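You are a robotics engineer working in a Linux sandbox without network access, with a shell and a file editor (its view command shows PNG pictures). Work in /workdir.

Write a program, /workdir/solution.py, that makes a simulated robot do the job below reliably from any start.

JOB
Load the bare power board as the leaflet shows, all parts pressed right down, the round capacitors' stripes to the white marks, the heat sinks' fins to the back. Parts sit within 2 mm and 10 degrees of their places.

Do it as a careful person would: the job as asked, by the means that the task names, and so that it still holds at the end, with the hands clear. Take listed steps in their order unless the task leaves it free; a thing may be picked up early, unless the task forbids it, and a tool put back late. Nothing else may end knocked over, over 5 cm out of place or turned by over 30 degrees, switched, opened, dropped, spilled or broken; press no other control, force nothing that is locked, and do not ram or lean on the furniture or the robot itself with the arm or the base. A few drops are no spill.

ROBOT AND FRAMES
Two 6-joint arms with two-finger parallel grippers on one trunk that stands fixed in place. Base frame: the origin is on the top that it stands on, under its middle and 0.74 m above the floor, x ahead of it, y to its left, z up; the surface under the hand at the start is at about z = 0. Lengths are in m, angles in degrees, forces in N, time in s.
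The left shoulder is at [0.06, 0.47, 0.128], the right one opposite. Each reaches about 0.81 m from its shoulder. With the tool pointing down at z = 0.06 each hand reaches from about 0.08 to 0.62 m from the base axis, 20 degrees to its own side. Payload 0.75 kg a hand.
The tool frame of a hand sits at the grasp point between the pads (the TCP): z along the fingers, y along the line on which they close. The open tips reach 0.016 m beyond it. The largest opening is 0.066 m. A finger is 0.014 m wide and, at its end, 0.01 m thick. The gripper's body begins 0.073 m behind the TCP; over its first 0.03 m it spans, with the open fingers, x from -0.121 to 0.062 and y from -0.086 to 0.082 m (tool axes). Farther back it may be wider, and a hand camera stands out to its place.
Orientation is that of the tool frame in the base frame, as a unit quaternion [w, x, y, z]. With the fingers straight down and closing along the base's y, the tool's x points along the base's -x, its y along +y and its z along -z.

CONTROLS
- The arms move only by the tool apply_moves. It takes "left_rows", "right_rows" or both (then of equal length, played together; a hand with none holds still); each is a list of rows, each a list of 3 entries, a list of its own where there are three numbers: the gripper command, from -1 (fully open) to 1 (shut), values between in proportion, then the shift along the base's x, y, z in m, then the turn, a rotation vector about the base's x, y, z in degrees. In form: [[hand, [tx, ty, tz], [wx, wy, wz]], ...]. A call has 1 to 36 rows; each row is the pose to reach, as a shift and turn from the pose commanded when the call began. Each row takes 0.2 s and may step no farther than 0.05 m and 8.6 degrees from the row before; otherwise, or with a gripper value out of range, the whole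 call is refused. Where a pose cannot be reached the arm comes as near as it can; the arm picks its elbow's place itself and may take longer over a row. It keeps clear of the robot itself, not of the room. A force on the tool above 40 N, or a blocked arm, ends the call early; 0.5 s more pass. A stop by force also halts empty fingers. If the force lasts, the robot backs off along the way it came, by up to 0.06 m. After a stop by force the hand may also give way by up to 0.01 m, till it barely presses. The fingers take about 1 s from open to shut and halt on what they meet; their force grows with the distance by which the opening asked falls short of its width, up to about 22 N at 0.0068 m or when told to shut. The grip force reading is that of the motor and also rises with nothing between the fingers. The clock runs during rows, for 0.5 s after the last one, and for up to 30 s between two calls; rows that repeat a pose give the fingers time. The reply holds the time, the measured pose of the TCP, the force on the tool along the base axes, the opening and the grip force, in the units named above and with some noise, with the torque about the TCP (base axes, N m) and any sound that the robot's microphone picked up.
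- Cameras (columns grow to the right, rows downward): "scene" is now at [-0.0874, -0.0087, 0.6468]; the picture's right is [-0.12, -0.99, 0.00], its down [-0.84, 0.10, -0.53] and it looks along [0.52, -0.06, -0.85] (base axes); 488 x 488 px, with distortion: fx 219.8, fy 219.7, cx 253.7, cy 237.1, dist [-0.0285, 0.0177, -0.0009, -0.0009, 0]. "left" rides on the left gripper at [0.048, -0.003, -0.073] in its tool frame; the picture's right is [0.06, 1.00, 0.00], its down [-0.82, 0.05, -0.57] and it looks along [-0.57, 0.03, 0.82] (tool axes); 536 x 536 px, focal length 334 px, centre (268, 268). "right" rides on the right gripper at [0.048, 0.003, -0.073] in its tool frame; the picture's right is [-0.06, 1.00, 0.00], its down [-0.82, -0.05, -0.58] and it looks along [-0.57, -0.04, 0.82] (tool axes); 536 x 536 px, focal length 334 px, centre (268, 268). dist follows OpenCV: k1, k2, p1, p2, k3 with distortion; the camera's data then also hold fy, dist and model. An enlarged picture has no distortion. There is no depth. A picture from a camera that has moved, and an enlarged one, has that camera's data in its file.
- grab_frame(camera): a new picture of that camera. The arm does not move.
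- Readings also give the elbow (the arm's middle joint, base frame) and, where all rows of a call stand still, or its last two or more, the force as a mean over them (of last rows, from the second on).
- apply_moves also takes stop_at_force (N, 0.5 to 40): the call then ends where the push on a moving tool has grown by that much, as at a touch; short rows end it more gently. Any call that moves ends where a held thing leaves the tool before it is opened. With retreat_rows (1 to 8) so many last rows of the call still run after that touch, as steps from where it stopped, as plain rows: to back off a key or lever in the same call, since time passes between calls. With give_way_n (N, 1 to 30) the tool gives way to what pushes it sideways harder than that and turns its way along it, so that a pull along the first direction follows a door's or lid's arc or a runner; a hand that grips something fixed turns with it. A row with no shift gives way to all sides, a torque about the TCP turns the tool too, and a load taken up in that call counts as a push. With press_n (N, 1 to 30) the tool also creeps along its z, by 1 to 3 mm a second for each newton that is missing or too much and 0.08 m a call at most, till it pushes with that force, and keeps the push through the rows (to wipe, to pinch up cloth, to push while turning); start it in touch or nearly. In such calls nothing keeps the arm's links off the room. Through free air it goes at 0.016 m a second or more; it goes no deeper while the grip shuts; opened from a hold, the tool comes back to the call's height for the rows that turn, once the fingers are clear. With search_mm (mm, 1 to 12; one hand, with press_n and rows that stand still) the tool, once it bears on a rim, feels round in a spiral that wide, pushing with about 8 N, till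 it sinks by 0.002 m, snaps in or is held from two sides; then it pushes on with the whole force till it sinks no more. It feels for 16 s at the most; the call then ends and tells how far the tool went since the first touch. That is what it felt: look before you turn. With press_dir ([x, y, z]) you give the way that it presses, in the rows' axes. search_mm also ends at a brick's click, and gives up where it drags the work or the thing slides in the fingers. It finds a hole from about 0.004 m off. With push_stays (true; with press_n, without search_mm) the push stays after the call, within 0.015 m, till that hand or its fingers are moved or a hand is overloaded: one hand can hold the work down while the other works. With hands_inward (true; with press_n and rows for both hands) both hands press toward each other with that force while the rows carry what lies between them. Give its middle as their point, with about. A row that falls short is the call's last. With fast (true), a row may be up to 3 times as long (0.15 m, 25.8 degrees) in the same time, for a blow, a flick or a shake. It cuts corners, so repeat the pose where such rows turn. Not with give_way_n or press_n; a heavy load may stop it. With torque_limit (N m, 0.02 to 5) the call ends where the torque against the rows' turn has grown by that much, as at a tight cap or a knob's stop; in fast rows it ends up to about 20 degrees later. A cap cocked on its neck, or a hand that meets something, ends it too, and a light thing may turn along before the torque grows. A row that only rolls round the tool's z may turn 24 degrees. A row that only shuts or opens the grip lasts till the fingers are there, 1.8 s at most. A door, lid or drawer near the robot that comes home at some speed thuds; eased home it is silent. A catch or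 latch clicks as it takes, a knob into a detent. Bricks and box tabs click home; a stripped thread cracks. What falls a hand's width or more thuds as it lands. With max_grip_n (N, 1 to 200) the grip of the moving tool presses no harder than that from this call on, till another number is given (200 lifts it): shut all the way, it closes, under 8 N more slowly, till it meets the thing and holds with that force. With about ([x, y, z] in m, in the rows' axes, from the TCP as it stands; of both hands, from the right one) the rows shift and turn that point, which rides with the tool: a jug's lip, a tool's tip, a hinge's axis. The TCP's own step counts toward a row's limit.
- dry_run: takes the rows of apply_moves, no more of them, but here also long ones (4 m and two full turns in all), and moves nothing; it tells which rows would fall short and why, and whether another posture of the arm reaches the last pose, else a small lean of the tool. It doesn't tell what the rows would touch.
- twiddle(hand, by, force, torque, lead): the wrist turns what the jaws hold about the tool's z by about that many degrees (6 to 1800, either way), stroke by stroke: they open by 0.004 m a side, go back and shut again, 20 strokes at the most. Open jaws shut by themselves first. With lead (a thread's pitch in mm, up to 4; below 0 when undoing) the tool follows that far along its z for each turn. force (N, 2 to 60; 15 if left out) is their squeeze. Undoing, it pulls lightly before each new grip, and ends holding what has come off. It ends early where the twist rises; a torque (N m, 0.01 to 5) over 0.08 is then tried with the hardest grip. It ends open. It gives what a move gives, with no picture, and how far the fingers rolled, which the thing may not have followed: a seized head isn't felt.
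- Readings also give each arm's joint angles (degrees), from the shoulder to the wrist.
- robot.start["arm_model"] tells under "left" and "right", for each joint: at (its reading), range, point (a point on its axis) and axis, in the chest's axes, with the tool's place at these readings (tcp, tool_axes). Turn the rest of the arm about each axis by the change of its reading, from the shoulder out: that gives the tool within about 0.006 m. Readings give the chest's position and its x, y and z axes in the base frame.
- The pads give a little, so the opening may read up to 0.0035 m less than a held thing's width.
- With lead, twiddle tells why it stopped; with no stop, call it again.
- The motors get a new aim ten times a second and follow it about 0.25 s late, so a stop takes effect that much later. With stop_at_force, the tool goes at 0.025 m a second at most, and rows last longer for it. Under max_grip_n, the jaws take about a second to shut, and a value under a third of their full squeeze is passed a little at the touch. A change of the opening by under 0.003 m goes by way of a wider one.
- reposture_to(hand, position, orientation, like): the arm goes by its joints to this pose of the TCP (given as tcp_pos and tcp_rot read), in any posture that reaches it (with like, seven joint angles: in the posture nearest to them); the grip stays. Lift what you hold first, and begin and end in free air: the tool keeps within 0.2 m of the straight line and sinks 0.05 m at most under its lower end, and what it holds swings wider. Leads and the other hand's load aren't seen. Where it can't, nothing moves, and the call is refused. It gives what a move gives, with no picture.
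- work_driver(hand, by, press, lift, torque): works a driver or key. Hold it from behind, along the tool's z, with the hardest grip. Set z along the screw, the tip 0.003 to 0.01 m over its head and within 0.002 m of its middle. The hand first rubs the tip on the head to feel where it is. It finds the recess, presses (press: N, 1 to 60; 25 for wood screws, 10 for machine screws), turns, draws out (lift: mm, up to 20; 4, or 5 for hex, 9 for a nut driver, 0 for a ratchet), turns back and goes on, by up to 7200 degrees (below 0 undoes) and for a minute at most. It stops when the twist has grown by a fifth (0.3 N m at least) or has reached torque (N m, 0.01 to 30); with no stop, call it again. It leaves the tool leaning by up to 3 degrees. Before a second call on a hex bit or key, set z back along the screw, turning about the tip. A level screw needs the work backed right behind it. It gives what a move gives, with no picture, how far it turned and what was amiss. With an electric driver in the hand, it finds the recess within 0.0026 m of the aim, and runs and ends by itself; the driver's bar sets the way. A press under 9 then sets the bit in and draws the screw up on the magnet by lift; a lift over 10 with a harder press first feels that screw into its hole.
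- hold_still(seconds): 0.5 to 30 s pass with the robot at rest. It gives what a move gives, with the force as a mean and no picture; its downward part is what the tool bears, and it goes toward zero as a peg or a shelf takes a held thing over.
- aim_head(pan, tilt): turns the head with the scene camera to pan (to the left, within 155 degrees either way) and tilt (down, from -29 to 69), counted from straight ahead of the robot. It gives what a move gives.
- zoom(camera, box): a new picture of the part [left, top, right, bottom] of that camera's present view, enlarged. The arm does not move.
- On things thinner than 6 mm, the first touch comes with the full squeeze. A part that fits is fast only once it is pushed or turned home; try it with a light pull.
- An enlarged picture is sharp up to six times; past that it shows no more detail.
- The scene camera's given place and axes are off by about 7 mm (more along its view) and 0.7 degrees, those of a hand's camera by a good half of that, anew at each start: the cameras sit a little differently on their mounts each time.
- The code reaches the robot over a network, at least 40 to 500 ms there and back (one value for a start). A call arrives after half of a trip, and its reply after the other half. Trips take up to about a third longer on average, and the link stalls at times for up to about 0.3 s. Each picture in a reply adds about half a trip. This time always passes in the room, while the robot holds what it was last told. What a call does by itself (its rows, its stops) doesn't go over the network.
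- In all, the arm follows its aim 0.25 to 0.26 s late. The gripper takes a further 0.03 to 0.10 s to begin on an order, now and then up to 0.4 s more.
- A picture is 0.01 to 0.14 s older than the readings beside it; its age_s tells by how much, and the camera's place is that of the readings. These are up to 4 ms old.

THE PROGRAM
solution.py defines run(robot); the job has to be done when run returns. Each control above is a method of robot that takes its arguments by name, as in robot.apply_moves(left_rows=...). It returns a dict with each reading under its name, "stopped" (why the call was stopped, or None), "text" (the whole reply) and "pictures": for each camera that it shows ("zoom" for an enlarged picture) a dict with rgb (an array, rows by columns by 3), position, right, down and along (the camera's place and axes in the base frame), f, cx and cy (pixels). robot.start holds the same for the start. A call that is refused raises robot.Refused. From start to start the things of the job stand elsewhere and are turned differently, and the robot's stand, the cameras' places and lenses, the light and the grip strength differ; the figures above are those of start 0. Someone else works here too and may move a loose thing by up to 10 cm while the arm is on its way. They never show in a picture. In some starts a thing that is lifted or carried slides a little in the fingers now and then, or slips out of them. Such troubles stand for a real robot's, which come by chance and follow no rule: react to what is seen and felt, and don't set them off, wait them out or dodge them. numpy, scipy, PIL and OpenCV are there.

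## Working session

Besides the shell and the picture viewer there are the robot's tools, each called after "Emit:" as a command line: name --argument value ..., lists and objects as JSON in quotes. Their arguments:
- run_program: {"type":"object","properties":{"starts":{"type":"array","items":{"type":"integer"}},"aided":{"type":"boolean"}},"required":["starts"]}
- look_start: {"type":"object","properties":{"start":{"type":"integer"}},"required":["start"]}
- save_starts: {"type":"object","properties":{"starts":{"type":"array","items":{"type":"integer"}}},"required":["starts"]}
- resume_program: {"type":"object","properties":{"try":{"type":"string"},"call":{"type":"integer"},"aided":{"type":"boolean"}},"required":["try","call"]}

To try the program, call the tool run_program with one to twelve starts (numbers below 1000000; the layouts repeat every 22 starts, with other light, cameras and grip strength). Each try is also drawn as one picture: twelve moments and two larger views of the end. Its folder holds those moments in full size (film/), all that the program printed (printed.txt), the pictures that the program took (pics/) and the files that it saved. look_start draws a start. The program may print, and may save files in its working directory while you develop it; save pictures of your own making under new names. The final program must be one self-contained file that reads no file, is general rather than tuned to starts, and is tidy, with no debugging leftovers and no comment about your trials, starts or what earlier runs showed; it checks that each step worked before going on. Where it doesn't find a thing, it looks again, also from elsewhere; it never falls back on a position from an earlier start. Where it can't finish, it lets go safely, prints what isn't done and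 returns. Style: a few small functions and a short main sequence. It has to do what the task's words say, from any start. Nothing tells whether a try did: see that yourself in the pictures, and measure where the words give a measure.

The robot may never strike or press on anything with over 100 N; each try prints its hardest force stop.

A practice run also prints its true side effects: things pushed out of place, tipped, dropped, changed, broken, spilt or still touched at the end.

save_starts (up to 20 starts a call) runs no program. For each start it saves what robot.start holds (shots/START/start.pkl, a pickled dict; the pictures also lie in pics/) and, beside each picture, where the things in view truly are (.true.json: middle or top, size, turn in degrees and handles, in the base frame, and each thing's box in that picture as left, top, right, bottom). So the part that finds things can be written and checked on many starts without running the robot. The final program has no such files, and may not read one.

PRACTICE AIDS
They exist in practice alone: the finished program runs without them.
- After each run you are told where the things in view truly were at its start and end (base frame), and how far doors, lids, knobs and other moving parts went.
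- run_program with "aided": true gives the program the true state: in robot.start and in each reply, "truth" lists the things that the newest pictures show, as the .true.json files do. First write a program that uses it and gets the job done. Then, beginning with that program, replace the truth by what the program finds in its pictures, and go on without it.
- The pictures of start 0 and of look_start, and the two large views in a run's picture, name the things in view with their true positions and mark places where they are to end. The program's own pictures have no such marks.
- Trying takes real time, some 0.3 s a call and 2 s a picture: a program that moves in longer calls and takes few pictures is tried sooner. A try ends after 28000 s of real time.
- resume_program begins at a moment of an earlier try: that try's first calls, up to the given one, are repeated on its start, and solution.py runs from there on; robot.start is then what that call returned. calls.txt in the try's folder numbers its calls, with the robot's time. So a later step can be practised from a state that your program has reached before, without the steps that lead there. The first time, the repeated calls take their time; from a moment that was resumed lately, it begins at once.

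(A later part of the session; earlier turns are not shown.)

```bash
cd /workdir; cat src/20_vision.py src/25_board.py
```

```text
# ---------------------------------------------------------------- fitting shapes to pictures

HUES = {"yellow": (50, 10, 0.45), "orange": (20, 9, 0.55), "copper": (22, 12, 0.4), "red": (2, 9, 0.47),
        "brown": (12, 14, 0.27), "blue": (224, 16, 0.3), "teal": (177, 14, 0.42), "green": (135, 20, 0.36),
        "foam": (352, 24, 0.15), "board": (32, 9, 0.5)}
UNEVEN = ("ceramic", "copper", "hollow", "metal", "pin")


def soft(x):
    return 0.5 + 0.5 * np.tanh(x)


def sample(image, pixels):
    """Values of an image at an array of (column, row) positions."""
    flat = pixels.astype(np.float32).reshape(len(pixels), -1, 2)
    return cv2.remap(image, flat, None, cv2.INTER_LINEAR).reshape(pixels.shape[:-1] + image.shape[2:])


def likeness(hsv, colour):
    """How well pixels agree with a named colour, from 0 to 1."""
    hue, saturation, value = np.moveaxis(hsv, -1, 0)
    if colour in HUES:
        middle, spread, least = HUES[colour]
        off = (hue - middle + 180) % 360 - 180
        return np.exp(-0.5 * (off / spread) ** 4) * soft((saturation - least) / 0.08)
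    grey = soft((0.33 - saturation * np.minimum(1, value / 0.2)) / 0.06)
    if colour == "black":
        return grey * soft((0.42 - value) / 0.1)
    if colour == "white":
        return grey * soft((value - 0.27) / 0.07)
    return grey if colour in ("ceramic", "metal") else np.ones_like(hue)


def colour_gain(hsv, colour):
    """Evidence per mm2: a bright colour speaks for a shape, a grey can only speak against it."""
    return 0.1 * (likeness(hsv, colour) - (0.45 if colour in HUES else 1))


class View:
    """A picture with its camera's pose and the convex things known to block its sight."""

    def __init__(self, rgb, focal, centre, camera, screens=()):
        self.rgb, self.focal, self.centre = rgb, focal, np.array(centre)
        self.camera, self.screens = camera, list(screens)

    @property
    def eye(self):
        return self.camera[:3, 3]

    def moved(self, T):
        return View(self.rgb, self.focal, self.centre, T @ self.camera, [s.at(T) for s in self.screens])

    def project(self, points):
        local = (points - self.eye) @ self.camera[:3, :3]
        return self.centre + self.focal * local[..., :2] / np.maximum(local[..., 2:], 1e-3)

    def rays(self, pixels):
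        flat = (np.asarray(pixels, float) - self.centre) / self.focal
        return unit(np.insert(flat, 2, 1, axis=-1) @ self.camera[:3, :3].T)

    def on_level(self, pixels, height):
        rays = self.rays(pixels)
        return self.eye + rays * (height - self.eye[2]) / np.minimum(rays[..., 2:], -1e-3)

    def shows(self, points, margin=3):
        pixels = self.project(points)
        inside = ((pixels > margin) & (pixels < len(self.rgb) - 1 - margin)).all(-1)
        return inside & ~blocked(points, self.eye, self.screens) if self.screens else inside

    def flattened(self, image, frame, step, half):
        """An image of this view laid on the frame's x-y plane: a square of 2 half + 1 pixels about its origin."""
        lens = np.array([[self.focal, 0, self.centre[0]], [0, self.focal, self.centre[1]], [0, 0, 1]])
        grid = np.array([[step, 0, -step * half], [0, step, -step * half], [0, 0, 0], [0, 0, 1]])
        return cv2.warpPerspective(image, lens @ (inv(self.camera) @ frame @ grid)[:3], (2 * half + 1,) * 2,
                                   flags=cv2.INTER_LINEAR | cv2.WARP_INVERSE_MAP, borderMode=cv2.BORDER_REPLICATE)

    @property
    @lru_cache(maxsize=4)
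    def hsv(self):
        return cv2.cvtColor(cv2.GaussianBlur(self.rgb.astype(np.float32) / 255, (0, 0), 1), cv2.COLOR_RGB2HSV)

    @property
    @lru_cache(maxsize=4)
    def slopes(self):
        """Column and row derivatives of log colour, scaled so that a step reads as its height."""
        log = cv2.GaussianBlur(np.log(self.rgb.astype(np.float32) + 25), (0, 0), 1.1)
        return [cv2.Sobel(log, -1, *order, scale=0.25) for order in ((1, 0), (0, 1))]

    @property
    @lru_cache(maxsize=4)
    def paleness(self):
        return cv2.GaussianBlur(np.log(self.rgb[..., 2].astype(np.float32) + 25), (0, 0), 0.7)

    def contrast(self, pixels, normals):
        """Strength of the edges that run across the normals."""
        dx, dy = (sample(s, pixels) for s in self.slopes)
        nx, ny = normals[..., :1].astype(np.float32), normals[..., 1:].astype(np.float32)
        across, along = dx * nx + dy * ny, dx * ny - dy * nx
        return np.sqrt(np.maximum(np.einsum("...c,...c", across, across) - 3 * np.einsum("...c,...c", along, along), 0))


def support(contrast):
    return contrast ** 2 / (contrast ** 2 + 0.06 ** 2)


def probe(view, points, tangents, reach, steps=10):
    """Pixels on short lines across the given edges, the lines' directions in the picture and in space."""
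    pixels = view.project(points)
    along = unit(view.project(points + 0.1 * tangents) - pixels)
    normals = along[:, ::-1] * (-1, 1)
    scale = view.focal / ((points - view.eye) @ view.camera[:3, 2])
    offsets = np.linspace(-reach, reach, 2 * steps + 1)
    lines = pixels[:, None] + normals[:, None] * (scale[:, None] * offsets)[..., None]
    flat = (pixels - view.centre) / view.focal
    ways = np.c_[normals, -(normals * flat).sum(1)] @ view.camera[:3, :3].T
    return lines, normals, ways


def best_peak(profiles, reach, quality):
    """Offset and merit of the best peak of each profile, the nearer ones being preferred."""
    offsets = np.linspace(-reach, reach, profiles.shape[1])
    left, middle, right = profiles[:, :-2], profiles[:, 1:-1], profiles[:, 2:]
    merit = quality(middle) * ((middle >= left) & (middle > right)) * np.exp(-2 * (offsets[1:-1] / reach) ** 2)
    row, k = np.arange(len(profiles)), merit.argmax(1)
    bend = np.minimum((left - 2 * middle + right)[row, k], -1e-6)
    fine = np.clip(0.5 * (left - right)[row, k] / bend, -0.5, 0.5)
    return offsets[k + 1] + fine * (offsets[1] - offsets[0]), merit[row, k]


def solve_step(jacobian, offsets, weights, scale, stiffness, pull):
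    """A robust Gauss-Newton step; the prior has the given stiffness and wants the step `pull`."""
    x = np.zeros(jacobian.shape[1])
    for _ in range(3):
        w = weights / (1 + ((offsets - jacobian @ x) / scale) ** 2)
        x = np.linalg.solve(jacobian.T @ (jacobian * w[:, None]) + stiffness,
                            jacobian.T @ (w * offsets) + stiffness @ pull)
    return x


def shown_edges(shape, T, view):
    points, tangents, weights = shape.edges_from(apply(inv(T), view.eye))
    keep = view.shows(apply(T, points))
    return points[keep], tangents[keep], weights[keep]


def trust(degrees, mm, axes=np.eye(3)):
    """The stiffness of a prior pose that may be off by so much about and along each of the axes."""
    axes = np.kron(np.eye(2), axes)
    return axes * 0.4 / np.r_[np.ones(3) * degrees * DEG, np.ones(3) * mm] ** 2 @ axes.T


def refine(shape, T, views, reaches=(2.5, 2, 1.5, 1, 0.7, 0.5), stiffness=trust(20, 4.5)):
    """Moves a pose until the shape's edges lie on those in the views."""
    start = T
    for count, reach in enumerate(reaches):
        if count % 2 == 0:
            edges = [shown_edges(shape, T, view) for view in views]
        middle, rows = apply(T, shape.middle), []
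        for view, (points, tangents, weights) in zip(views, edges):
            if len(points):
                points = apply(T, points)
                lines, normals, ways = probe(view, points, tangents @ T[:3, :3].T, reach)
                offsets, merit = best_peak(shape.signal(view, lines, normals), reach,
                                           lambda c: support(c) * (0.6 + 0.4 * np.tanh(c / 0.4)))
                rows.append(np.c_[cross(points - middle, ways), ways, offsets, merit * weights])
        if not rows:
            break
        rows = np.concatenate(rows)
        pull = np.r_[rotvec(start @ inv(T)), apply(start, shape.middle) - middle]
        x = solve_step(rows[:, :6], rows[:, 6], rows[:, 7], reach / 2.5, stiffness, pull)
        T = shift(x[3:]) @ turn(x[:3], middle) @ T
    return T


def edge_merit(shape, T, view, reach=0.55):
    """The shape's edge points that should show in a view, their weights and how clearly they do."""
    points, tangents, weights = shown_edges(shape, T, view)
    if not len(points):
        return points, weights, weights
    lines, normals, _ = probe(view, apply(T, points), tangents @ T[:3, :3].T, reach, 5)
    return points, weights, best_peak(shape.signal(view, lines, normals), reach, support)[1]


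def face_evidence(shape, T, view, edges):
    """Faces should have their colours, and the plain ones no edges but the shape's own."""
    points, areas, colours = shape.faces_from(apply(inv(T), view.eye))
    points = apply(T, points)
    areas, pixels = areas * view.shows(points), view.project(points)
    column, row = pixels.round().astype(int).clip(0, len(view.rgb) - 1).T
    apart = cdist(pixels, view.project(apply(T, edges))).min(1) * norm(T[:3, 3] - view.eye) / view.focal
    busy = (apart > 1.2) * support(norm(np.c_[view.slopes[0][row, column], view.slopes[1][row, column]], axis=1) / 1.5)
    return sum(areas[colours == k] @ (colour_gain(view.hsv[row, column], c) - 0.5 * busy * (c not in UNEVEN))[colours == k]
               for k, c in enumerate(shape.colours))


def judge(shape, T, views):
    """The evidence that the shape has this pose, and the share of its edges that are seen."""
    score, found, total = 0.0, 0.0, 1e-6
    for view in views:
        points, weights, merit = edge_merit(shape, T, view)
        if len(points):
            score += weights @ (merit - 0.35) + face_evidence(shape, T, view, points)
            found, total = found + weights @ merit, total + weights.sum()
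    return score, found / total


@lru_cache(maxsize=None)
def templates(shape):
    """Sparse outlines and colours of a shape from all sides, for the coarse search."""
    def spread(weights, count):
        return np.searchsorted(np.cumsum(weights), (np.arange(count) + 0.5) / count * weights.sum())

    result = []
    for sight in directions(200):
        R, eye = facing(sight).T, shape.middle - 200 * sight
        points, tangents, weights = shape.edges_from(eye)
        spots, areas, colours = shape.faces_from(eye)
        i, j = spread(weights, 56), spread(areas, 20)
        local = (np.r_[points[i], spots[j]] - shape.middle) @ R.T
        flat = (local[:, 0] + 1j * local[:, 1]) / (1 + local[:, 2] / 200)
        heading = tangents[i] @ R.T
        result.append((R, flat, np.arctan2(heading[:, 0], -heading[:, 1]), colours[j], weights.sum(), areas.sum()))
    return [np.array(column) for column in zip(*result)]


def evidence_maps(shape, view, frame, size):
    """Edge evidence in 12 directions, then colour evidence, on a 1 mm grid in the frame's x-y plane."""
    flat = View(view.flattened(view.rgb, frame, 0.2, 5 * size + 2), 1, (0, 0), frame)
    dx, dy = flat.slopes
    xx, yy, xy = (dx * dx).sum(-1), (dy * dy).sum(-1), (dx * dy).sum(-1)
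    strength = support(np.sqrt(np.hypot(xx - yy, 2 * xy)) / 1.5)
    heading = np.arctan2(2 * xy, xx - yy)
    maps = []
    for angle in np.arange(12) * np.pi / 6:
        match = cv2.blur(strength * np.exp(4 * (np.cos(heading - angle) - 1)), (2, 2))
        near = cv2.dilate(match, np.ones((5, 5)))[2::5, 2::5]
        maps.append(0.5 * near + 0.5 * cv2.dilate(near, cv2.getStructuringElement(cv2.MORPH_CROSS, (3, 3))))
    maps += [colour_gain(flat.hsv[2::5, 2::5], colour) * 5 + 0.5 for colour in shape.colours]
    return (np.array(maps).clip(0, 1) * 255).astype(np.uint8)


def guesses(shape, view, place, slack, count):
    """The likeliest rough poses of a shape whose middle appears within slack of a place."""
    frame = pose(facing(unit(place - view.eye)), place)
    size = int(shape.radius * 1.1 + slack + 2)
    maps = evidence_maps(shape, view, frame, size)
    windows = np.lib.stride_tricks.sliding_window_view(maps, (2 * slack + 1,) * 2, axis=(1, 2))
    rotations, flat, heading, colours, length, area = templates(shape)
    found = []
    for angle in np.arange(30) * np.pi / 15:
        at = flat * np.exp(1j * angle) + (size - slack) * (1 + 1j)
        layer = np.c_[np.round((heading + angle) / np.pi * 12).astype(int) % 12, colours + 12]
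        values = windows[layer, at.imag.round().astype(int), at.real.round().astype(int)].reshape(*at.shape, -1)
        edge = values[:, :56].sum(1, dtype=np.uint16) / np.float32(56 * 255)
        tint = values[:, 56:].sum(1, dtype=np.uint16) / np.float32(20 * 255)
        score = (edge - 0.42) * length[:, None] + (tint - 0.5) / 5 * area[:, None]
        for k in np.argsort(-score.max(1))[:12]:
            row, column = divmod(score[k].argmax(), 2 * slack + 1)
            T = frame @ pose(spin(2, angle) @ rotations[k], (column - slack, row - slack, 0)) @ shift(-shape.middle)
            found.append((score[k].max(), T))
    return distinct(shape, found, count, 20 * DEG, 4)


def distinct(shape, scored, count, angle, distance):
    """The best poses of (score, pose) pairs, without near copies."""
    chosen = []
    for _, T in sorted(scored, key=lambda pair: -pair[0]):
        if not any(np.sum(T[:3, :3] * (U @ twin)[:3, :3]) > 1 + 2 * np.cos(angle)
                   and norm(apply(T, shape.middle) - apply(U, shape.middle)) < distance
                   for U in chosen for twin in twins(shape)):
            chosen.append(T)
            if len(chosen) == count:
                break
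    return chosen


@lru_cache(maxsize=None)
def twins(shape):
    """The turns that leave a shape looking the same."""
    if shape is SHAPES["fuse"]:
        return [turn(a * X) @ turn(b * Z) for a in np.arange(12) * np.pi / 6 for b in (0, np.pi)]
    return [np.eye(4)] + [turn(np.pi * Z)] * all(shape is not SHAPES[name] for name in ("heat sink", *CANS))


@lru_cache(maxsize=None)
def lookalikes(shape):
    """The turns that leave a shape's body in about the same space."""
    if round_axis(shape) == 2:
        turns = [spin(0, a) @ spin(2, b) for a in (0, np.pi) for b in np.arange(12) * np.pi / 6]
    else:
        turns = [R for R in Rotation.create_group("O").as_matrix() if abs(abs(R) @ shape.half - shape.half).max() < 3.6]
    return distinct(shape, [(0, pose(R, shape.middle - R @ shape.middle)) for R in turns], 24, 0.1, 1)


Fit = namedtuple("Fit", "score share pose")


def score_of(fit):
    return fit.score


def convincing(fit):
    return fit.score > 8 and fit.share > 0.53


def best_fit(shape, starts, views, **options):
    poses = [refine(shape, T, views, **options) for T in starts]
    return max((Fit(*judge(shape, T, views), T) for T in poses), key=score_of)


def best_way_round(shape, fit, views):
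    """Tries a fitted shape the other ways round in which it fills about the same space."""
    starts = [fit.pose @ other for other in lookalikes(shape)]
    return max(fit, best_fit(shape, starts, views, reaches=(1.5, 1.5, 1.2, 1, 1, 0.7, 0.7, 0.5)), key=score_of)


def laid_flat(shape, T):
    """The nearest pose in which one of the shape's axes is upright."""
    k = abs(T[2, :3]).argmax()
    axis = T[:3, k] * np.sign(T[2, k])
    return turn(unit(cross(axis, Z)) * np.arccos(min(axis[2], 1)), apply(T, shape.middle)) @ T


def spot_fit(shape, views, place, slack, count, starts=()):
    """The best of so many tries at fitting a shape near a place."""
    rough = guesses(shape, views[-1], place, slack, count)
    flat = distinct(shape, [(-k, laid_flat(shape, T)) for k, T in enumerate(rough)], count // 2, 8 * DEG, 2)
    return best_fit(shape, [*starts, *rough, *flat], views)


def locate(shape, views, place, slack, starts=()):
    """The pose of a shape that lies near a place, whichever way up it is."""
    return by_stripe(shape, best_way_round(shape, spot_fit(shape, views, place, slack, 12, starts), views), views)


def promising(shape, poses, moves, view, count):
    """Of all the poses shifted by all the moves, those whose edges lie best on the picture's."""
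    scored = []
    for T in poses:
        points, tangents, weights = shown_edges(shape, T, view)
        if len(points):
            lines, normals, ways = probe(view, apply(T, points), tangents @ T[:3, :3].T, 9, 60)
            profiles = cv2.dilate(support(view.contrast(lines, normals[:, None])), np.ones((1, 5)))
            crossings = (ways @ moves.T / 0.15 + 60).round().astype(int).clip(0, 120)
            scores = weights @ (np.take_along_axis(profiles, crossings, 1) - 0.45)
            scored += [(scores[k], shift(moves[k]) @ T) for k in np.argsort(-scores)[:15]]
    return distinct(shape, scored, count, 5 * DEG, 1.5)


def follow_up(shape, T, view, turns, plane, stiffness):
    """The fit of a shape that is still at a pose, or was turned and then shifted a little in a plane."""
    moves = np.array(list(product(np.arange(-6, 6.1, 0.6), repeat=2))) @ plane
    stayed = best_fit(shape, [T], [view], stiffness=stiffness)
    starts = promising(shape, [turned @ T for turned in turns], moves, view, 5)
    moved = best_fit(shape, [T, *starts], [view], reaches=(1.5, 1.2, 1, 0.8, 0.6, 0.5), stiffness=stiffness)
    return moved if moved.score > stayed.score + 3 else stayed


def stripe_angle(shape, T, view):
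    """How far round a can's top its stripe is from where this pose has it; zero if that does not show."""
    angles = np.arange(-180, 180, 5) * DEG
    ring = apply(T, spin(2, angles)[:, :, 0] * 0.78 * shape.half[0] + 2 * shape.half[2] * Z)
    if round_axis(shape) != 2 or unit(view.eye - ring[0]) @ T[:3, 2] < 0.5 or not view.shows(ring).all():
        return 0.0
    pale = np.log(sample(view.rgb, view.project(ring)).min(1) + 25.0)
    weights = (pale - np.median(pale)).clip(0) ** 2
    direction = weights @ np.exp(1j * angles)
    return np.angle(direction) if abs(direction) > max(0.3, 0.7 * weights.sum()) else 0.0


def by_stripe(shape, fit, views):
    """A can's fit turned to where a view shows its stripe."""
    for view in views:
        angle = stripe_angle(shape, fit.pose, view)
        if abs(angle) > 12 * DEG:
            note("stripe", angle / DEG)
            return best_fit(shape, [fit.pose @ turn(angle * Z)], views, reaches=(1, 0.7, 0.5), stiffness=trust(6, 1))
    return fit
# ---------------------------------------------------------------- the board

BOARD_TOP = 37.5
Slot = namedtuple("Slot", "name x y z", defaults=[0.0])
SLOTS = [Slot("fuse", -57, -69, 6.1), Slot("fuse cover", -57, -69),
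         Slot("output header", 98, -69), Slot("mains header", -106, -69),
         Slot("bridge rectifier", -100, 64), Slot("relay", 2, -30),
         Slot("mains capacitor", -48, -30), Slot("mains capacitor", -2, -69),
         Slot("ring choke", 52, -30), Slot("line choke", -98, -30),
         Slot("output capacitor", 60, 17), Slot("output capacitor", 100, 17), Slot("output capacitor", 100, -30),
         Slot("standby transformer", 45, -69), Slot("main transformer", 6, 17),
         Slot("heat sink", -37, 64), Slot("heat sink", 38, 64),
         Slot("reservoir capacitor", -100, 17), Slot("reservoir capacitor", -52, 17)]
RAILS = [box(x, (-95, 95), (-38, 5)) for x in ((-140, -122), (118, 136))]
HOLDER = [box((-146, 143), (-99, 99), (-38, -26)), box((-124, 120), (-90, 90), (-38, 0)), *RAILS]
CLIPS = [box(x, (-73.5, -64.5), (0, 8.4)) for x in ((-73.5, -66.5), (-47.5, -40.5))]


class Print:
    """The white outlines on the board, in the board's frame: x to its right, y to its back."""
    middle = np.zeros(3)

    def __init__(self):
        rows = []
        for slot in SLOTS[2:]:
            shape = SHAPES[slot.name]
            centre, (a, b) = np.r_[shape.middle[:2] + slot[1:3], 0], shape.half[:2] + 0.7
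            if slot.name in CANS:
                angles = np.arange(85 * DEG, 275 * DEG, 2 / a)
                rows += [np.r_[centre + a * R[:, 0], R[:, 1]] for R in spin(2, angles)]
            else:
                for along, across, length, offset in ((X, Y, a, b), (Y, X, b, a)):
                    rows += [np.r_[centre + t * along + side * offset * across, along]
                             for side in (-1, 1) for t in np.linspace(2 - length, length - 2, int(length))]
        self.points, self.tangents = np.hsplit(np.array(rows), 2)

    def edges_from(self, eye):
        return self.points, self.tangents, np.full(len(self.points), 2.0)

    @staticmethod
    def signal(view, lines, normals):
        """How much paler each pixel is than both its sides."""
        side = normals[:, None] * max(2.0, view.focal / (view.eye[2] - BOARD_TOP) * 0.9)
        flanks = np.maximum(sample(view.paleness, lines + side), sample(view.paleness, lines - side))
        return np.maximum(sample(view.paleness, lines) - flanks, 0)


PRINT = Print()


def fit_print(T, view, reaches, stiffness):
    T = refine(PRINT, T, [view], reaches, stiffness)
    _, weights, merit = edge_merit(PRINT, T, view, 0.8)
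    return Fit(weights @ (merit - 0.3), weights @ merit / (weights.sum() + 1), T)


def search_print(view, centre, span, headings):
    """The board's pose, sought within a span about a centre and at the given headings."""
    frame = shift((*centre[:2], BOARD_TOP))
    flat = cv2.morphologyEx(view.flattened(view.paleness, frame, 0.5, 2 * span + 300), cv2.MORPH_TOPHAT, np.ones((7, 7)))
    hsv = view.flattened(view.hsv, frame, 2, span // 2 + 75)
    lines = cv2.resize(support(flat / 3), hsv.shape[:2], interpolation=cv2.INTER_AREA)
    lines *= cv2.blur(likeness(hsv, "board"), (7, 7)) + 0.1
    lines = cv2.GaussianBlur(lines, (0, 0), 1) - cv2.GaussianBlur(lines, (0, 0), 4)
    peaks = []
    for heading, scale in product(headings, (0.93, 1, 1.07)):
        template = np.zeros((150, 150), np.float32)
        column, row, _ = (PRINT.points @ spin(2, heading).T * scale / 2 + 75).round().astype(int).clip(0, 149).T
        np.add.at(template, (row, column), 1)
        _, score, _, place = cv2.minMaxLoc(cv2.matchTemplate(lines, template, cv2.TM_CCORR))
        middle = np.r_[centre[:2] + 2 * np.array(place) - span, BOARD_TOP]
        peaks.append((score, pose(spin(2, heading), view.eye + (middle - view.eye) / scale)))
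    fits = [fit_print(T, view, (8, 8, 6, 5, 4, 3, 2, 1.5, 1, 1), trust(36, 20))
            for _, T in sorted(peaks, key=lambda peak: -peak[0])[:4]]
    return max(fits, key=score_of)
```

```bash
cd /workdir; cat src/30_arm.py src/35_rig.py
```

```text
# ---------------------------------------------------------------- one arm

SHOULDERS = {"left": (60, 470, 128.35), "right": (60, -470, 128.35)}
UPPER_ARM, FOREARM, HAND = np.array([59.55, 0, 300]), 300.0, 200.0
LOWEST = np.array([-165, -95, 10, -165, 14, -165]) * DEG
HIGHEST = np.array([165, 66, 170, 165, 121, 165]) * DEG
GIVE = np.array([0.14, 0.13, 0.13, 1.0, 0.9, 1.0]) * DEG / 1000
SAG = np.array([1, 1, 1, 0.7, 0.3, 1])
FRICTION = np.array([0.17, 0.23, 0.2, 0.12, 0.2, 0.1]) * DEG
LOAD_FRICTION = np.array([0, 0.5, 0.5, 0.1, 0.1, 0.1])
TIP, PAD, WIDEST = 16 * Z, 10 * Z, 66.0
CAMERA_PLACES = {"left": (48, -3.2, -73), "right": (48, 3.2, -73)}

# A finger's cross-sections: distance from its tip, extent along x, extent outward from its pad.
FINGER_END = ((0, -7, 7, 0, 10), (36, -7, 7, 0, 10))
FINGER_ROOT = ((29, -9, 9, 0, 17), (36, -18, 15, 0, 24), (60, -22, 20, 0, 30), (89, -28, 28, 0, 38))
FINGER_AS_SEEN = ((0, -1.4, 9.4, 0, 1.7), (70, -26.3, 29.5, 7, 35.3), (89, -26.3, 29.5, 8.9, 35.3))


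def chain(q):
    """The poses of upper arm, forearm and tool, from the shoulder."""
    waist = spin(2, q[..., 0])
    upper = waist @ spin(1, q[..., 1])
    fore = waist @ spin(1, q[..., 1] + q[..., 2] - np.pi / 2)
    tool = fore @ spin(0, q[..., 3]) @ spin(1, q[..., 4]) @ spin(0, q[..., 5]) @ spin(1, np.pi / 2)
    elbow = upper @ UPPER_ARM
    return pose(upper), pose(fore, elbow), pose(tool, elbow + FOREARM * fore[..., 0] + HAND * tool[..., 2])


def angles_for(T):
    """Joint angles for tool poses given from the shoulder."""
    wrist, upper = T[..., :3, 3] - HAND * T[..., :3, 2], norm(UPPER_ARM)
    reach, crook = norm(wrist, axis=-1), np.arctan2(UPPER_ARM[0], UPPER_ARM[2])
    waist = np.arctan2(wrist[..., 1], wrist[..., 0])
    raised = np.arccos(np.clip((upper ** 2 + reach ** 2 - FOREARM ** 2) / (2 * upper * reach), -1, 1))
    shoulder = np.arccos(wrist[..., 2] / reach) - raised - crook
    elbow = np.arccos(np.clip((reach ** 2 - upper ** 2 - FOREARM ** 2) / (2 * upper * FOREARM), -1, 1)) + crook
    fore = spin(2, waist) @ spin(1, shoulder + elbow - np.pi / 2)
    N = np.swapaxes(fore, -1, -2) @ T[..., :3, :3] @ spin(1, -np.pi / 2)
    return np.stack([waist, shoulder, elbow, np.arctan2(N[..., 1, 0], -N[..., 2, 0]),
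                     np.arccos(np.clip(N[..., 0, 0], -1, 1)), np.arctan2(N[..., 0, 1], N[..., 0, 2])], -1)


def leeway(q):
    """How far joint angles are from their limits; the elbow keeps clear of the stretched arm."""
    return np.minimum(q - LOWEST - [0, 0, 22 * DEG, 0, 0, 0], HIGHEST - q).min(-1)


def give(q, push=np.zeros(3)):
    """How far the joints' aims must lead them to bear the arm's weight and a push of the tool (N)."""
    def energy(angles):
        _, fore, tool = chain(angles)
        weights = 8.3 * fore[..., 2, 3] + 4.2 * apply(fore, FOREARM * X)[..., 2] + 9.3 * apply(tool, (-15, 0, -118))[..., 2]
        return SAG * weights + apply(tool, TIP) @ push

    return GIVE * (energy(q[..., None, :] + 1e-5 * np.eye(6)) - energy(q[..., None, :])) / 1e-5


def finger_corners(sections, side, width):
    return np.array([(x, side * (width / 2 + y), TIP[2] - depth) for depth, back, front, inner, outer in sections
                     for x in (back, front) for y in (inner, outer)], float)


@lru_cache(maxsize=None)
def fingers(width, *pieces):
    """Both fingers at this opening, as the solids that touch things or else as the given pieces."""
    return [Solid(finger_corners(sections, side, width)) for side in (-1, 1)
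            for sections in pieces or (FINGER_END, FINGER_ROOT)]


PALM = [box((-22, 22), (-86, 86), (-103, -73)), box((-40, 40), (-40, 40), (-225, -100)),
        box((20, 72), (-18, 18), (-110, -64)), box((-122, -20), (-32, 32), (-158, -86))]
PALM_POINTS = np.concatenate([
    list(product(*[np.linspace(a, b, int((b - a) / 55) + 2) for a, b in zip(s.corners.min(0), s.corners.max(0))]))
    for s in PALM])
LIMBS = [box((-40, 75), (-45, 45), (0, 330)), box((-35, 300), (-35, 35), (-35, 35))]
LIMB_POINTS = [np.array(list(product((-40, 75), (-45, 45), np.linspace(130, 330, 5)))),
               np.array(list(product(np.linspace(-35, 300, 8), (-35, 35), (-35, 35))))]


@lru_cache(maxsize=None)
def hand_points(width):
    """Points on the outside of a hand with this opening, closest together at the finger tips."""
    end = [(x, width / 2 + y, TIP[2] - depth) for depth in (0, 4, 8, 13, 18, 24) for x in (-7, 0, 7) for y in (0, 5, 10)
           if depth == 0 or y == 10 or (x and not y)]
    finger = np.r_[end, finger_corners(FINGER_ROOT, 1, width)]
    return np.concatenate([finger * (1, -1, 1), finger, PALM_POINTS])


def camera_pose(picture):
    axes = Rotation.from_matrix(np.stack([picture[k] for k in ("right", "down", "along")], 1))
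    return pose(axes.as_matrix(), 1000 * picture["position"])


class Arm:
    """What is known of an arm: its readings, its commanded pose, its errors and what it holds."""

    def __init__(self, name, start):
        self.name, self.shoulder = name, shift(SHOULDERS[name])
        self.read(start)
        picture = start["pictures"][name]
        self.focal, self.pixels = picture["f"], len(picture["rgb"])
        self.given_mount = inv(self.nominal(self.q)) @ camera_pose(picture)
        self.tool_offset = shift(self.given_mount[:3, 3] - CAMERA_PLACES[name])
        self.set_errors(np.zeros(18))
        self.guess_aim()
        self.opening, self.load = WIDEST, None

    def read(self, reply):
        self.readings = reply[f"{self.name}_joint angles"]
        angles = np.delete(self.readings, 2) * DEG
        T = self.nominal(angles * (-1, 1, 1, -1, 1, -1) if self.name == "left" else angles)
        T[:3, 3] = 1000 * np.array(reply[f"{self.name}_tcp_pos"])
        self.q = self.nominal_angles(T)
        self.width = 1000 * reply[f"{self.name}_gripper_width"]
        self.force = np.array(reply[f"{self.name}_contact_force"])

    def set_errors(self, errors):
        """Six joint offsets, then small moves of the camera's mount and of the arm's foot."""
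        self.errors, self.offsets = errors, errors[:6]
        self.mount = inv(self.tool_offset) @ self.given_mount @ nudge(errors[6:12])
        self.foot = self.shoulder @ nudge(errors[12:])

    def nominal(self, q):
        return self.shoulder @ chain(q)[2]

    def nominal_angles(self, T):
        return angles_for(inv(self.shoulder) @ T)

    def links(self, q=None):
        """Where upper arm, forearm and tool truly are at these joint readings."""
        upper, fore, tool = (self.foot @ T for T in chain((self.q if q is None else q) + self.offsets))
        return upper, fore, tool @ self.tool_offset

    def tool(self, q=None):
        return self.links(q)[2]

    def solve(self, T):
        return angles_for(inv(self.foot) @ T @ inv(self.tool_offset)) - self.offsets

    def miss(self, T):
        """How far the finger tips are from where this pose has them."""
        return apply(self.tool(), TIP) - apply(T, TIP)

    @property
    def carried(self):
        """The load as it lies in the room."""
        return Part(self.load.name, self.tool() @ self.load.pose)

    @property
    def gap(self):
        return round(self.width if self.load else self.opening)

    def points(self, q):
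        """Points on the outside of the arm and its load."""
        upper, fore, tool = self.links(q)
        load = [apply(tool @ self.load.pose, self.load.shape.hull.corners)] if self.load else []
        return np.concatenate([apply(upper, LIMB_POINTS[0]), apply(fore, LIMB_POINTS[1]),
                               apply(tool, hand_points(self.gap)), *load], -2)

    def solids(self, q=None, seen=False):
        """The arm with its load, or else the bare arm as it is seen."""
        upper, fore, tool = self.links(q)
        hand = fingers(self.gap, FINGER_AS_SEEN) if seen else fingers(self.gap)
        load = [self.load.solid] if self.load and not seen else []
        return [LIMBS[0].at(upper), LIMBS[1].at(fore), *[solid.at(tool) for solid in hand + PALM + load]]

    def room(self, q, solids, enough):
        """How far the arm and its load keep from the solids, and the hand from its own upper arm."""
        upper, _, tool = self.links(q)
        own = clearance(apply(inv(upper) @ tool, PALM_POINTS), LIMBS[:1], enough) + 12
        return np.minimum(clearance(self.points(q), solids, enough).min(-1), own.min(-1))

    def aims_along(self, path, push=np.zeros(3)):
        """Joint aims that lead the joints along a path, against weight and friction."""
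        senses, sense, lead = [], np.zeros(6), give(path, push)
        for step in np.diff(path, axis=0, prepend=[self.q]):
            sense = np.where(abs(step) > 0.03 * DEG, np.sign(step), sense)
            senses.append(sense)
        return path + lead + senses * (FRICTION + LOAD_FRICTION * abs(lead))

    def guess_aim(self):
        """For when the robot has set the commanded pose itself."""
        self.aim, self.aim_known = self.nominal(self.q + give(self.q, -self.force)), False
# ---------------------------------------------------------------- moving and looking

def octagon(middle, radius, height):
    corners = spin(2, (np.arange(8) + 0.5) * np.pi / 4)[:, :, 0] * radius / np.cos(np.pi / 8)
    return Solid(np.r_[corners, corners + height * Z] + (*middle[:2], 0))


FIXTURES = [box((-2000, 2000), (-2000, 2000), (-500, 0)), octagon((0, 0), 60, 70),
            box((-120, 30), (-30, 30), (0, 900)),
            *[octagon(foot, *size) for foot in SHOULDERS.values() for size in ((102, 20), (60, 165))]]
KEEP_OUT = [Solid(lathe([(120, 0), (120, 80), (85, 100)], "", at=(*foot[:2], 0), sides=16).corners)
            for foot in SHOULDERS.values()]
DOWNWARD, NEVER = spin(1, np.pi), 1e6


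def spaced(arm, waypoints):
    """Joint angles along waypoints in equal steps of about one row each."""
    corners = np.array([arm.q, *waypoints])
    fine = np.concatenate([np.linspace(a, b, 25) for a, b in zip(corners, corners[1:])])
    T = arm.nominal(fine)
    steps = np.maximum(norm(np.diff(T[:, :3, 3], axis=0), axis=1) / 40, norm(rotvec(T[1:] @ inv(T[:-1])), axis=1) / (7 * DEG))
    return fine, np.r_[0, np.cumsum(np.maximum(steps, abs(np.diff(fine, axis=0)).max(1) / (12 * DEG)))]


def eased(count):
    """Shares of a way at each row, starting and ending gently."""
    speeds = np.minimum(1, np.minimum(np.arange(1, count + 1), np.arange(count, 0, -1)) / 2.5)
    return np.cumsum(speeds) / speeds.sum()


class Rig:
    """The robot's two arms and cameras."""

    def __init__(self, robot):
        self.robot = robot
        self.arms = [Arm(name, robot.start) for name in SHOULDERS]

    def other(self, arm):
        return self.arms[arm is self.arms[0]]

    def read(self, reply):
        for arm in self.arms:
            arm.read(reply)

    def relax(self, arm):
        """Commands the pose that the arm has: that ends any push and makes the commanded pose known."""
        T = arm.nominal(arm.q + give(arm.q))
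        with suppress(self.robot.Refused):
            self.read(self.robot.reposture_to(
                hand=arm.name, position=(T[:3, 3] / 1000).tolist(), like=list(arm.readings),
                orientation=np.roll(Rotation.from_matrix(T[:3, :3]).as_quat(), 1).tolist()))
            arm.aim, arm.aim_known = T, True

    def send(self, poses, **options):
        """One call that plays commanded poses; tells why it was stopped, if it was."""
        rows = {f"{arm.name}_rows": [[1 - 2 * arm.opening / WIDEST, ((T[:3, 3] - arm.aim[:3, 3]) / 1000).tolist(),
                                      (rotvec(T @ inv(arm.aim)) / DEG).tolist()] for T in Ts]
                for arm, Ts in poses.items()}
        try:
            reply = self.robot.apply_moves(**rows, **options)
        except self.robot.Refused as refusal:
            raise Trouble(f"a move was refused ({refusal})") from None
        self.read(reply)
        note("reply", reply)
        for arm, Ts in poses.items():
            arm.aim = Ts[-1]
        for arm in self.arms if reply["stopped"] else poses if options else []:
            arm.guess_aim()
            self.relax(arm)
        for arm in self.arms:
            if arm.load and arm.width < 0.5:
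                part, arm.load = arm.carried, None
                raise Lost(part, "has slipped out of the fingers")
        return reply["stopped"]

    def play(self, poses):
        """Plays commanded poses, with more rows put in where a step is too long."""
        tracks = np.stack([[arm.aim, *Ts] for arm, Ts in poses.items()], 1)
        rows = []
        for a, b in zip(tracks, tracks[1:]):
            spins, shifts = rotvec(b @ inv(a)), (b - a)[:, :3, 3]
            count = int(max(norm(spins, axis=1).max() / (8.5 * DEG), norm(shifts, axis=1).max() / 49)) + 1
            rows += [pose(Rotation.from_rotvec(spins * t).as_matrix() @ a[:, :3, :3], a[:, :3, 3] + shifts * t)
                     for t in np.arange(1, count + 1) / count]
        for chunk in np.array_split(np.array(rows), (len(rows) + 35) // 36):
            stopped = self.send(dict(zip(poses, np.swapaxes(chunk, 0, 1))))
            if stopped:
                raise Trouble(f"a move was stopped ({stopped})")

    def follow(self, routes):
        """Leads arms through their joint waypoints together."""
        for arm in routes:
            if not arm.aim_known:
                self.relax(arm)
        ways = {arm: spaced(arm, waypoints) for arm, waypoints in routes.items()}
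        shares, poses = eased(int(max(length[-1] for _, length in ways.values()) + 2.5)), {}
        for arm, (fine, length) in ways.items():
            path = np.stack([np.interp(shares * length[-1], length, column) for column in fine.T], 1)
            poses[arm] = arm.nominal(arm.aims_along(path))
        self.play(poses)
        for arm, waypoints in routes.items():
            miss = arm.miss(arm.tool(waypoints[-1]))
            if norm(miss) > 7:
                note("missed", arm.name, miss, arm.q / DEG, waypoints[-1] / DEG)
                self.relax(arm)
            if norm(miss) > 25:
                raise Trouble(f"the {arm.name} arm did not arrive")

    def step(self, arm, T, push=np.zeros(3)):
        """A short straight move of the tool; joints that are nearly there are left alone."""
        here = arm.tool()
        spin_by, shift_by = rotvec(T @ inv(here)), (T - here)[:3, 3]
        count = int(max(norm(shift_by) / 12, norm(spin_by) / (4 * DEG))) + 1
        path = arm.solve(np.array([shift(shift_by * t) @ turn(spin_by * t, here[:3, 3]) @ here for t in eased(count)]))
        if leeway(path).min() < min(leeway(arm.q), 0) - 8 * DEG:
            raise DeadEnd(f"a step is out of the {arm.name} arm's reach")
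        path = np.where(abs(path - arm.q).max(0) > 0.05 * DEG, path, arm.q)
        self.play({arm: arm.nominal(arm.aims_along(path, push))})

    def settle(self, arm, T, within, tries):
        """Steps until the finger tips are within a distance (one, or one for each axis) of their place."""
        for _ in range(tries):
            if norm(arm.miss(T) / within) < 1:
                break
            self.step(arm, T)

    def bear_down(self, arm, T, force):
        """Pushes the tool down with about this force, keeping it over a pose."""
        self.step(arm, shift((arm.miss(T)[2] - 1.5) * Z) @ T, -force * Z)

    def feel_round(self, arm):
        """Lets the tool feel in a spiral for where its load sinks in."""
        self.send({arm: [arm.aim] * 2}, press_n=12, press_dir=[0, 0, -1], search_mm=4)

    def grip(self, arm, opening, push=np.zeros(3)):
        """Sets the opening, with the arm aimed where it is so that it does not creep on."""
        arm.opening = float(np.clip(opening, 0, WIDEST))
        self.play({arm: [arm.nominal(arm.q + give(arm.q, push))]})

    def look(self, arm, at=None, span=70.0):
        """A picture of the arm's camera; about a point, it is enlarged to show a span of mm."""
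        if at is None:
            picture = self.robot.grab_frame(camera=arm.name)["pictures"][arm.name]
            given = camera_pose(picture)
        else:
            size, local = arm.pixels, apply(inv(arm.tool() @ arm.mount), at)
            half = np.clip(arm.focal * span / local[2], size / 6, size - 2) / 2
            centre = np.clip(arm.focal * local[:2] / local[2] + size / 2, half, size - half)
            picture = self.robot.zoom(camera=arm.name, box=np.r_[centre - half, centre + half].tolist())
            picture = picture["pictures"]["zoom"]
            given = camera_pose(picture)
        arm.q = arm.nominal_angles(given @ inv(arm.given_mount))
        screens = [s.at(arm.tool()) for s in fingers(round(arm.width), FINGER_AS_SEEN)]
        screens += self.other(arm).solids(seen=True)
        return View(picture["rgb"], picture["f"], (picture["cx"] - 0.5, picture["cy"] - 0.5),
                    arm.tool() @ arm.mount, screens)


def free_along(arm, waypoints, solids, margin):
    """Whether the way keeps its margin, or as much of it as its two ends have."""
    fine, length = spaced(arm, waypoints)
    at = np.linspace(0, length[-1], int(length[-1] * 2.5) + 3)
    path = np.stack([np.interp(at, length, column) for column in fine.T], 1)
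    room = arm.room(path, solids, margin + 1)
    needed = np.minimum(margin, np.minimum(room[0] + 4 * at, room[-1] + 4 * at[::-1]) - 1)
    return (room >= needed).all()


def route(arm, goal, solids, margin=18):
    """Joint waypoints to a goal, by way of raised or drawn-in poses if the direct way is not free."""
    def detours(q):
        T = arm.tool(q)
        back = -T[:3, 2]
        moves = [60 * Z, 50 * back, 130 * Z, 60 * back + 80 * Z, 200 * Z]
        options = [arm.solve(shift(move) @ T) for move in moves]
        options += [q + np.array([0, -a, b, 0, 0, 0]) * DEG for a, b in ((12, 0), (25, 5), (40, 30))]
        return [[]] + [[v] for v in options if leeway(v) > -5 * DEG and abs(v - q).max() < 60 * DEG]

    middle = [[], [np.r_[(arm.q[0] + goal[0]) / 2, -25 * DEG, 90 * DEG, (arm.q[3:] + goal[3:]) / 2]]]
    ways = [a + m + b + [goal] for m in middle for a in detours(arm.q) for b in detours(goal)]
    ways.sort(key=lambda way: norm(np.diff([arm.q, *way], axis=0) * (3, 3, 2, 1, 1, 1), axis=1).sum())
    for way in ways:
        if free_along(arm, way, solids, margin):
            return way
    return None


def effort(arm, q):
    """About how many seconds the way to these joint angles takes."""
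    return norm((q - arm.q) * (2.2, 2.2, 1.5, 1.3, 1.3, 1.3), axis=-1)


def strain(q):
    """The cost of a posture near the joints' limits or with the forearm rolled far."""
    room = leeway(q)
    return np.where(room > 0, 2 * np.exp(-abs(room) / (5 * DEG)) + 0.3 * q[..., 3] ** 2 + 0.05 * q[..., 5] ** 2, NEVER)


def viewpoints(arm, target, distances, sights, solids, margin=15):
    """Free joint angles from which the camera sees a target above its fingers, and their lines of sight."""
    cameras = np.array([pose(facing(sight), target - distance * sight) for distance in distances for sight in sights])
    rolls = pose(spin(2, np.arange(12) * np.pi / 6) @ spin(0, -8 * DEG))
    cameras = (cameras[:, None] @ rolls).reshape(-1, 4, 4)
    q = arm.solve(cameras @ inv(arm.mount))
    good = np.flatnonzero(leeway(q) > 0)
    good = good[arm.room(q[good], solids, margin + 1) > margin]
    return q[good], unit(target - cameras[good, :3, 3])


def downward_sights(steepest, count=200):
    return np.array([-Z] + [s for s in directions(count) if -s[2] > np.cos(steepest * DEG)])


def travel(rig, goals, solids):
    """Brings arms to joint angles by free ways: together if they stay apart, else one after the other."""
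    ways = {arm: route(arm, q, solids + rig.other(arm).solids()) for arm, q in goals.items()}
    if None not in ways.values() and (len(ways) == 1 or stay_apart(ways)):
        return rig.follow(ways)
    for arm in sorted(goals, key=lambda arm: ways[arm] is None):
        way = route(arm, goals[arm], solids + rig.other(arm).solids())
        if way is None:
            raise DeadEnd(f"no free way for the {arm.name} arm")
        rig.follow({arm: way})


def stay_apart(ways):
    paths = []
    for arm, waypoints in ways.items():
        fine, length = spaced(arm, waypoints)
        paths.append(fine[np.searchsorted(length, np.linspace(0, length[-1], 20)).clip(0, len(fine) - 1)])
    first, second = ways
    return all(clearance(first.points(a), second.solids(b)).min() > 15 for a, b in zip(*paths))


def resting(arm):
    side = np.sign(arm.shoulder[1, 3])
    return arm.solve(pose(spin(2, -side * 20 * DEG) @ DOWNWARD, (290, side * 420, 210)))


def park(rig, arm, solids):
    if effort(arm, resting(arm)) > 0.3:
        travel(rig, {arm: resting(arm)}, solids)


def bring(rig, arm, q, solids):
    """Brings an arm to joint angles; the other one withdraws if it is near the way there."""
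    other, goals = rig.other(arm), {arm: q}
    if clearance(arm.points(np.linspace(arm.q, q, 6)), other.solids(), 60).min() < 50:
        goals[other] = resting(other)
    travel(rig, goals, solids)


def visit(rig, arm, target, distances, sights, solids):
    """Brings a camera to the handiest of the given viewpoints."""
    options, _ = viewpoints(arm, target, distances, sights, solids)
    if not len(options):
        raise DeadEnd("no viewpoint is in reach")
    arm.opening = WIDEST
    bring(rig, arm, options[(effort(arm, options) + strain(options)).argmin()], solids)
```

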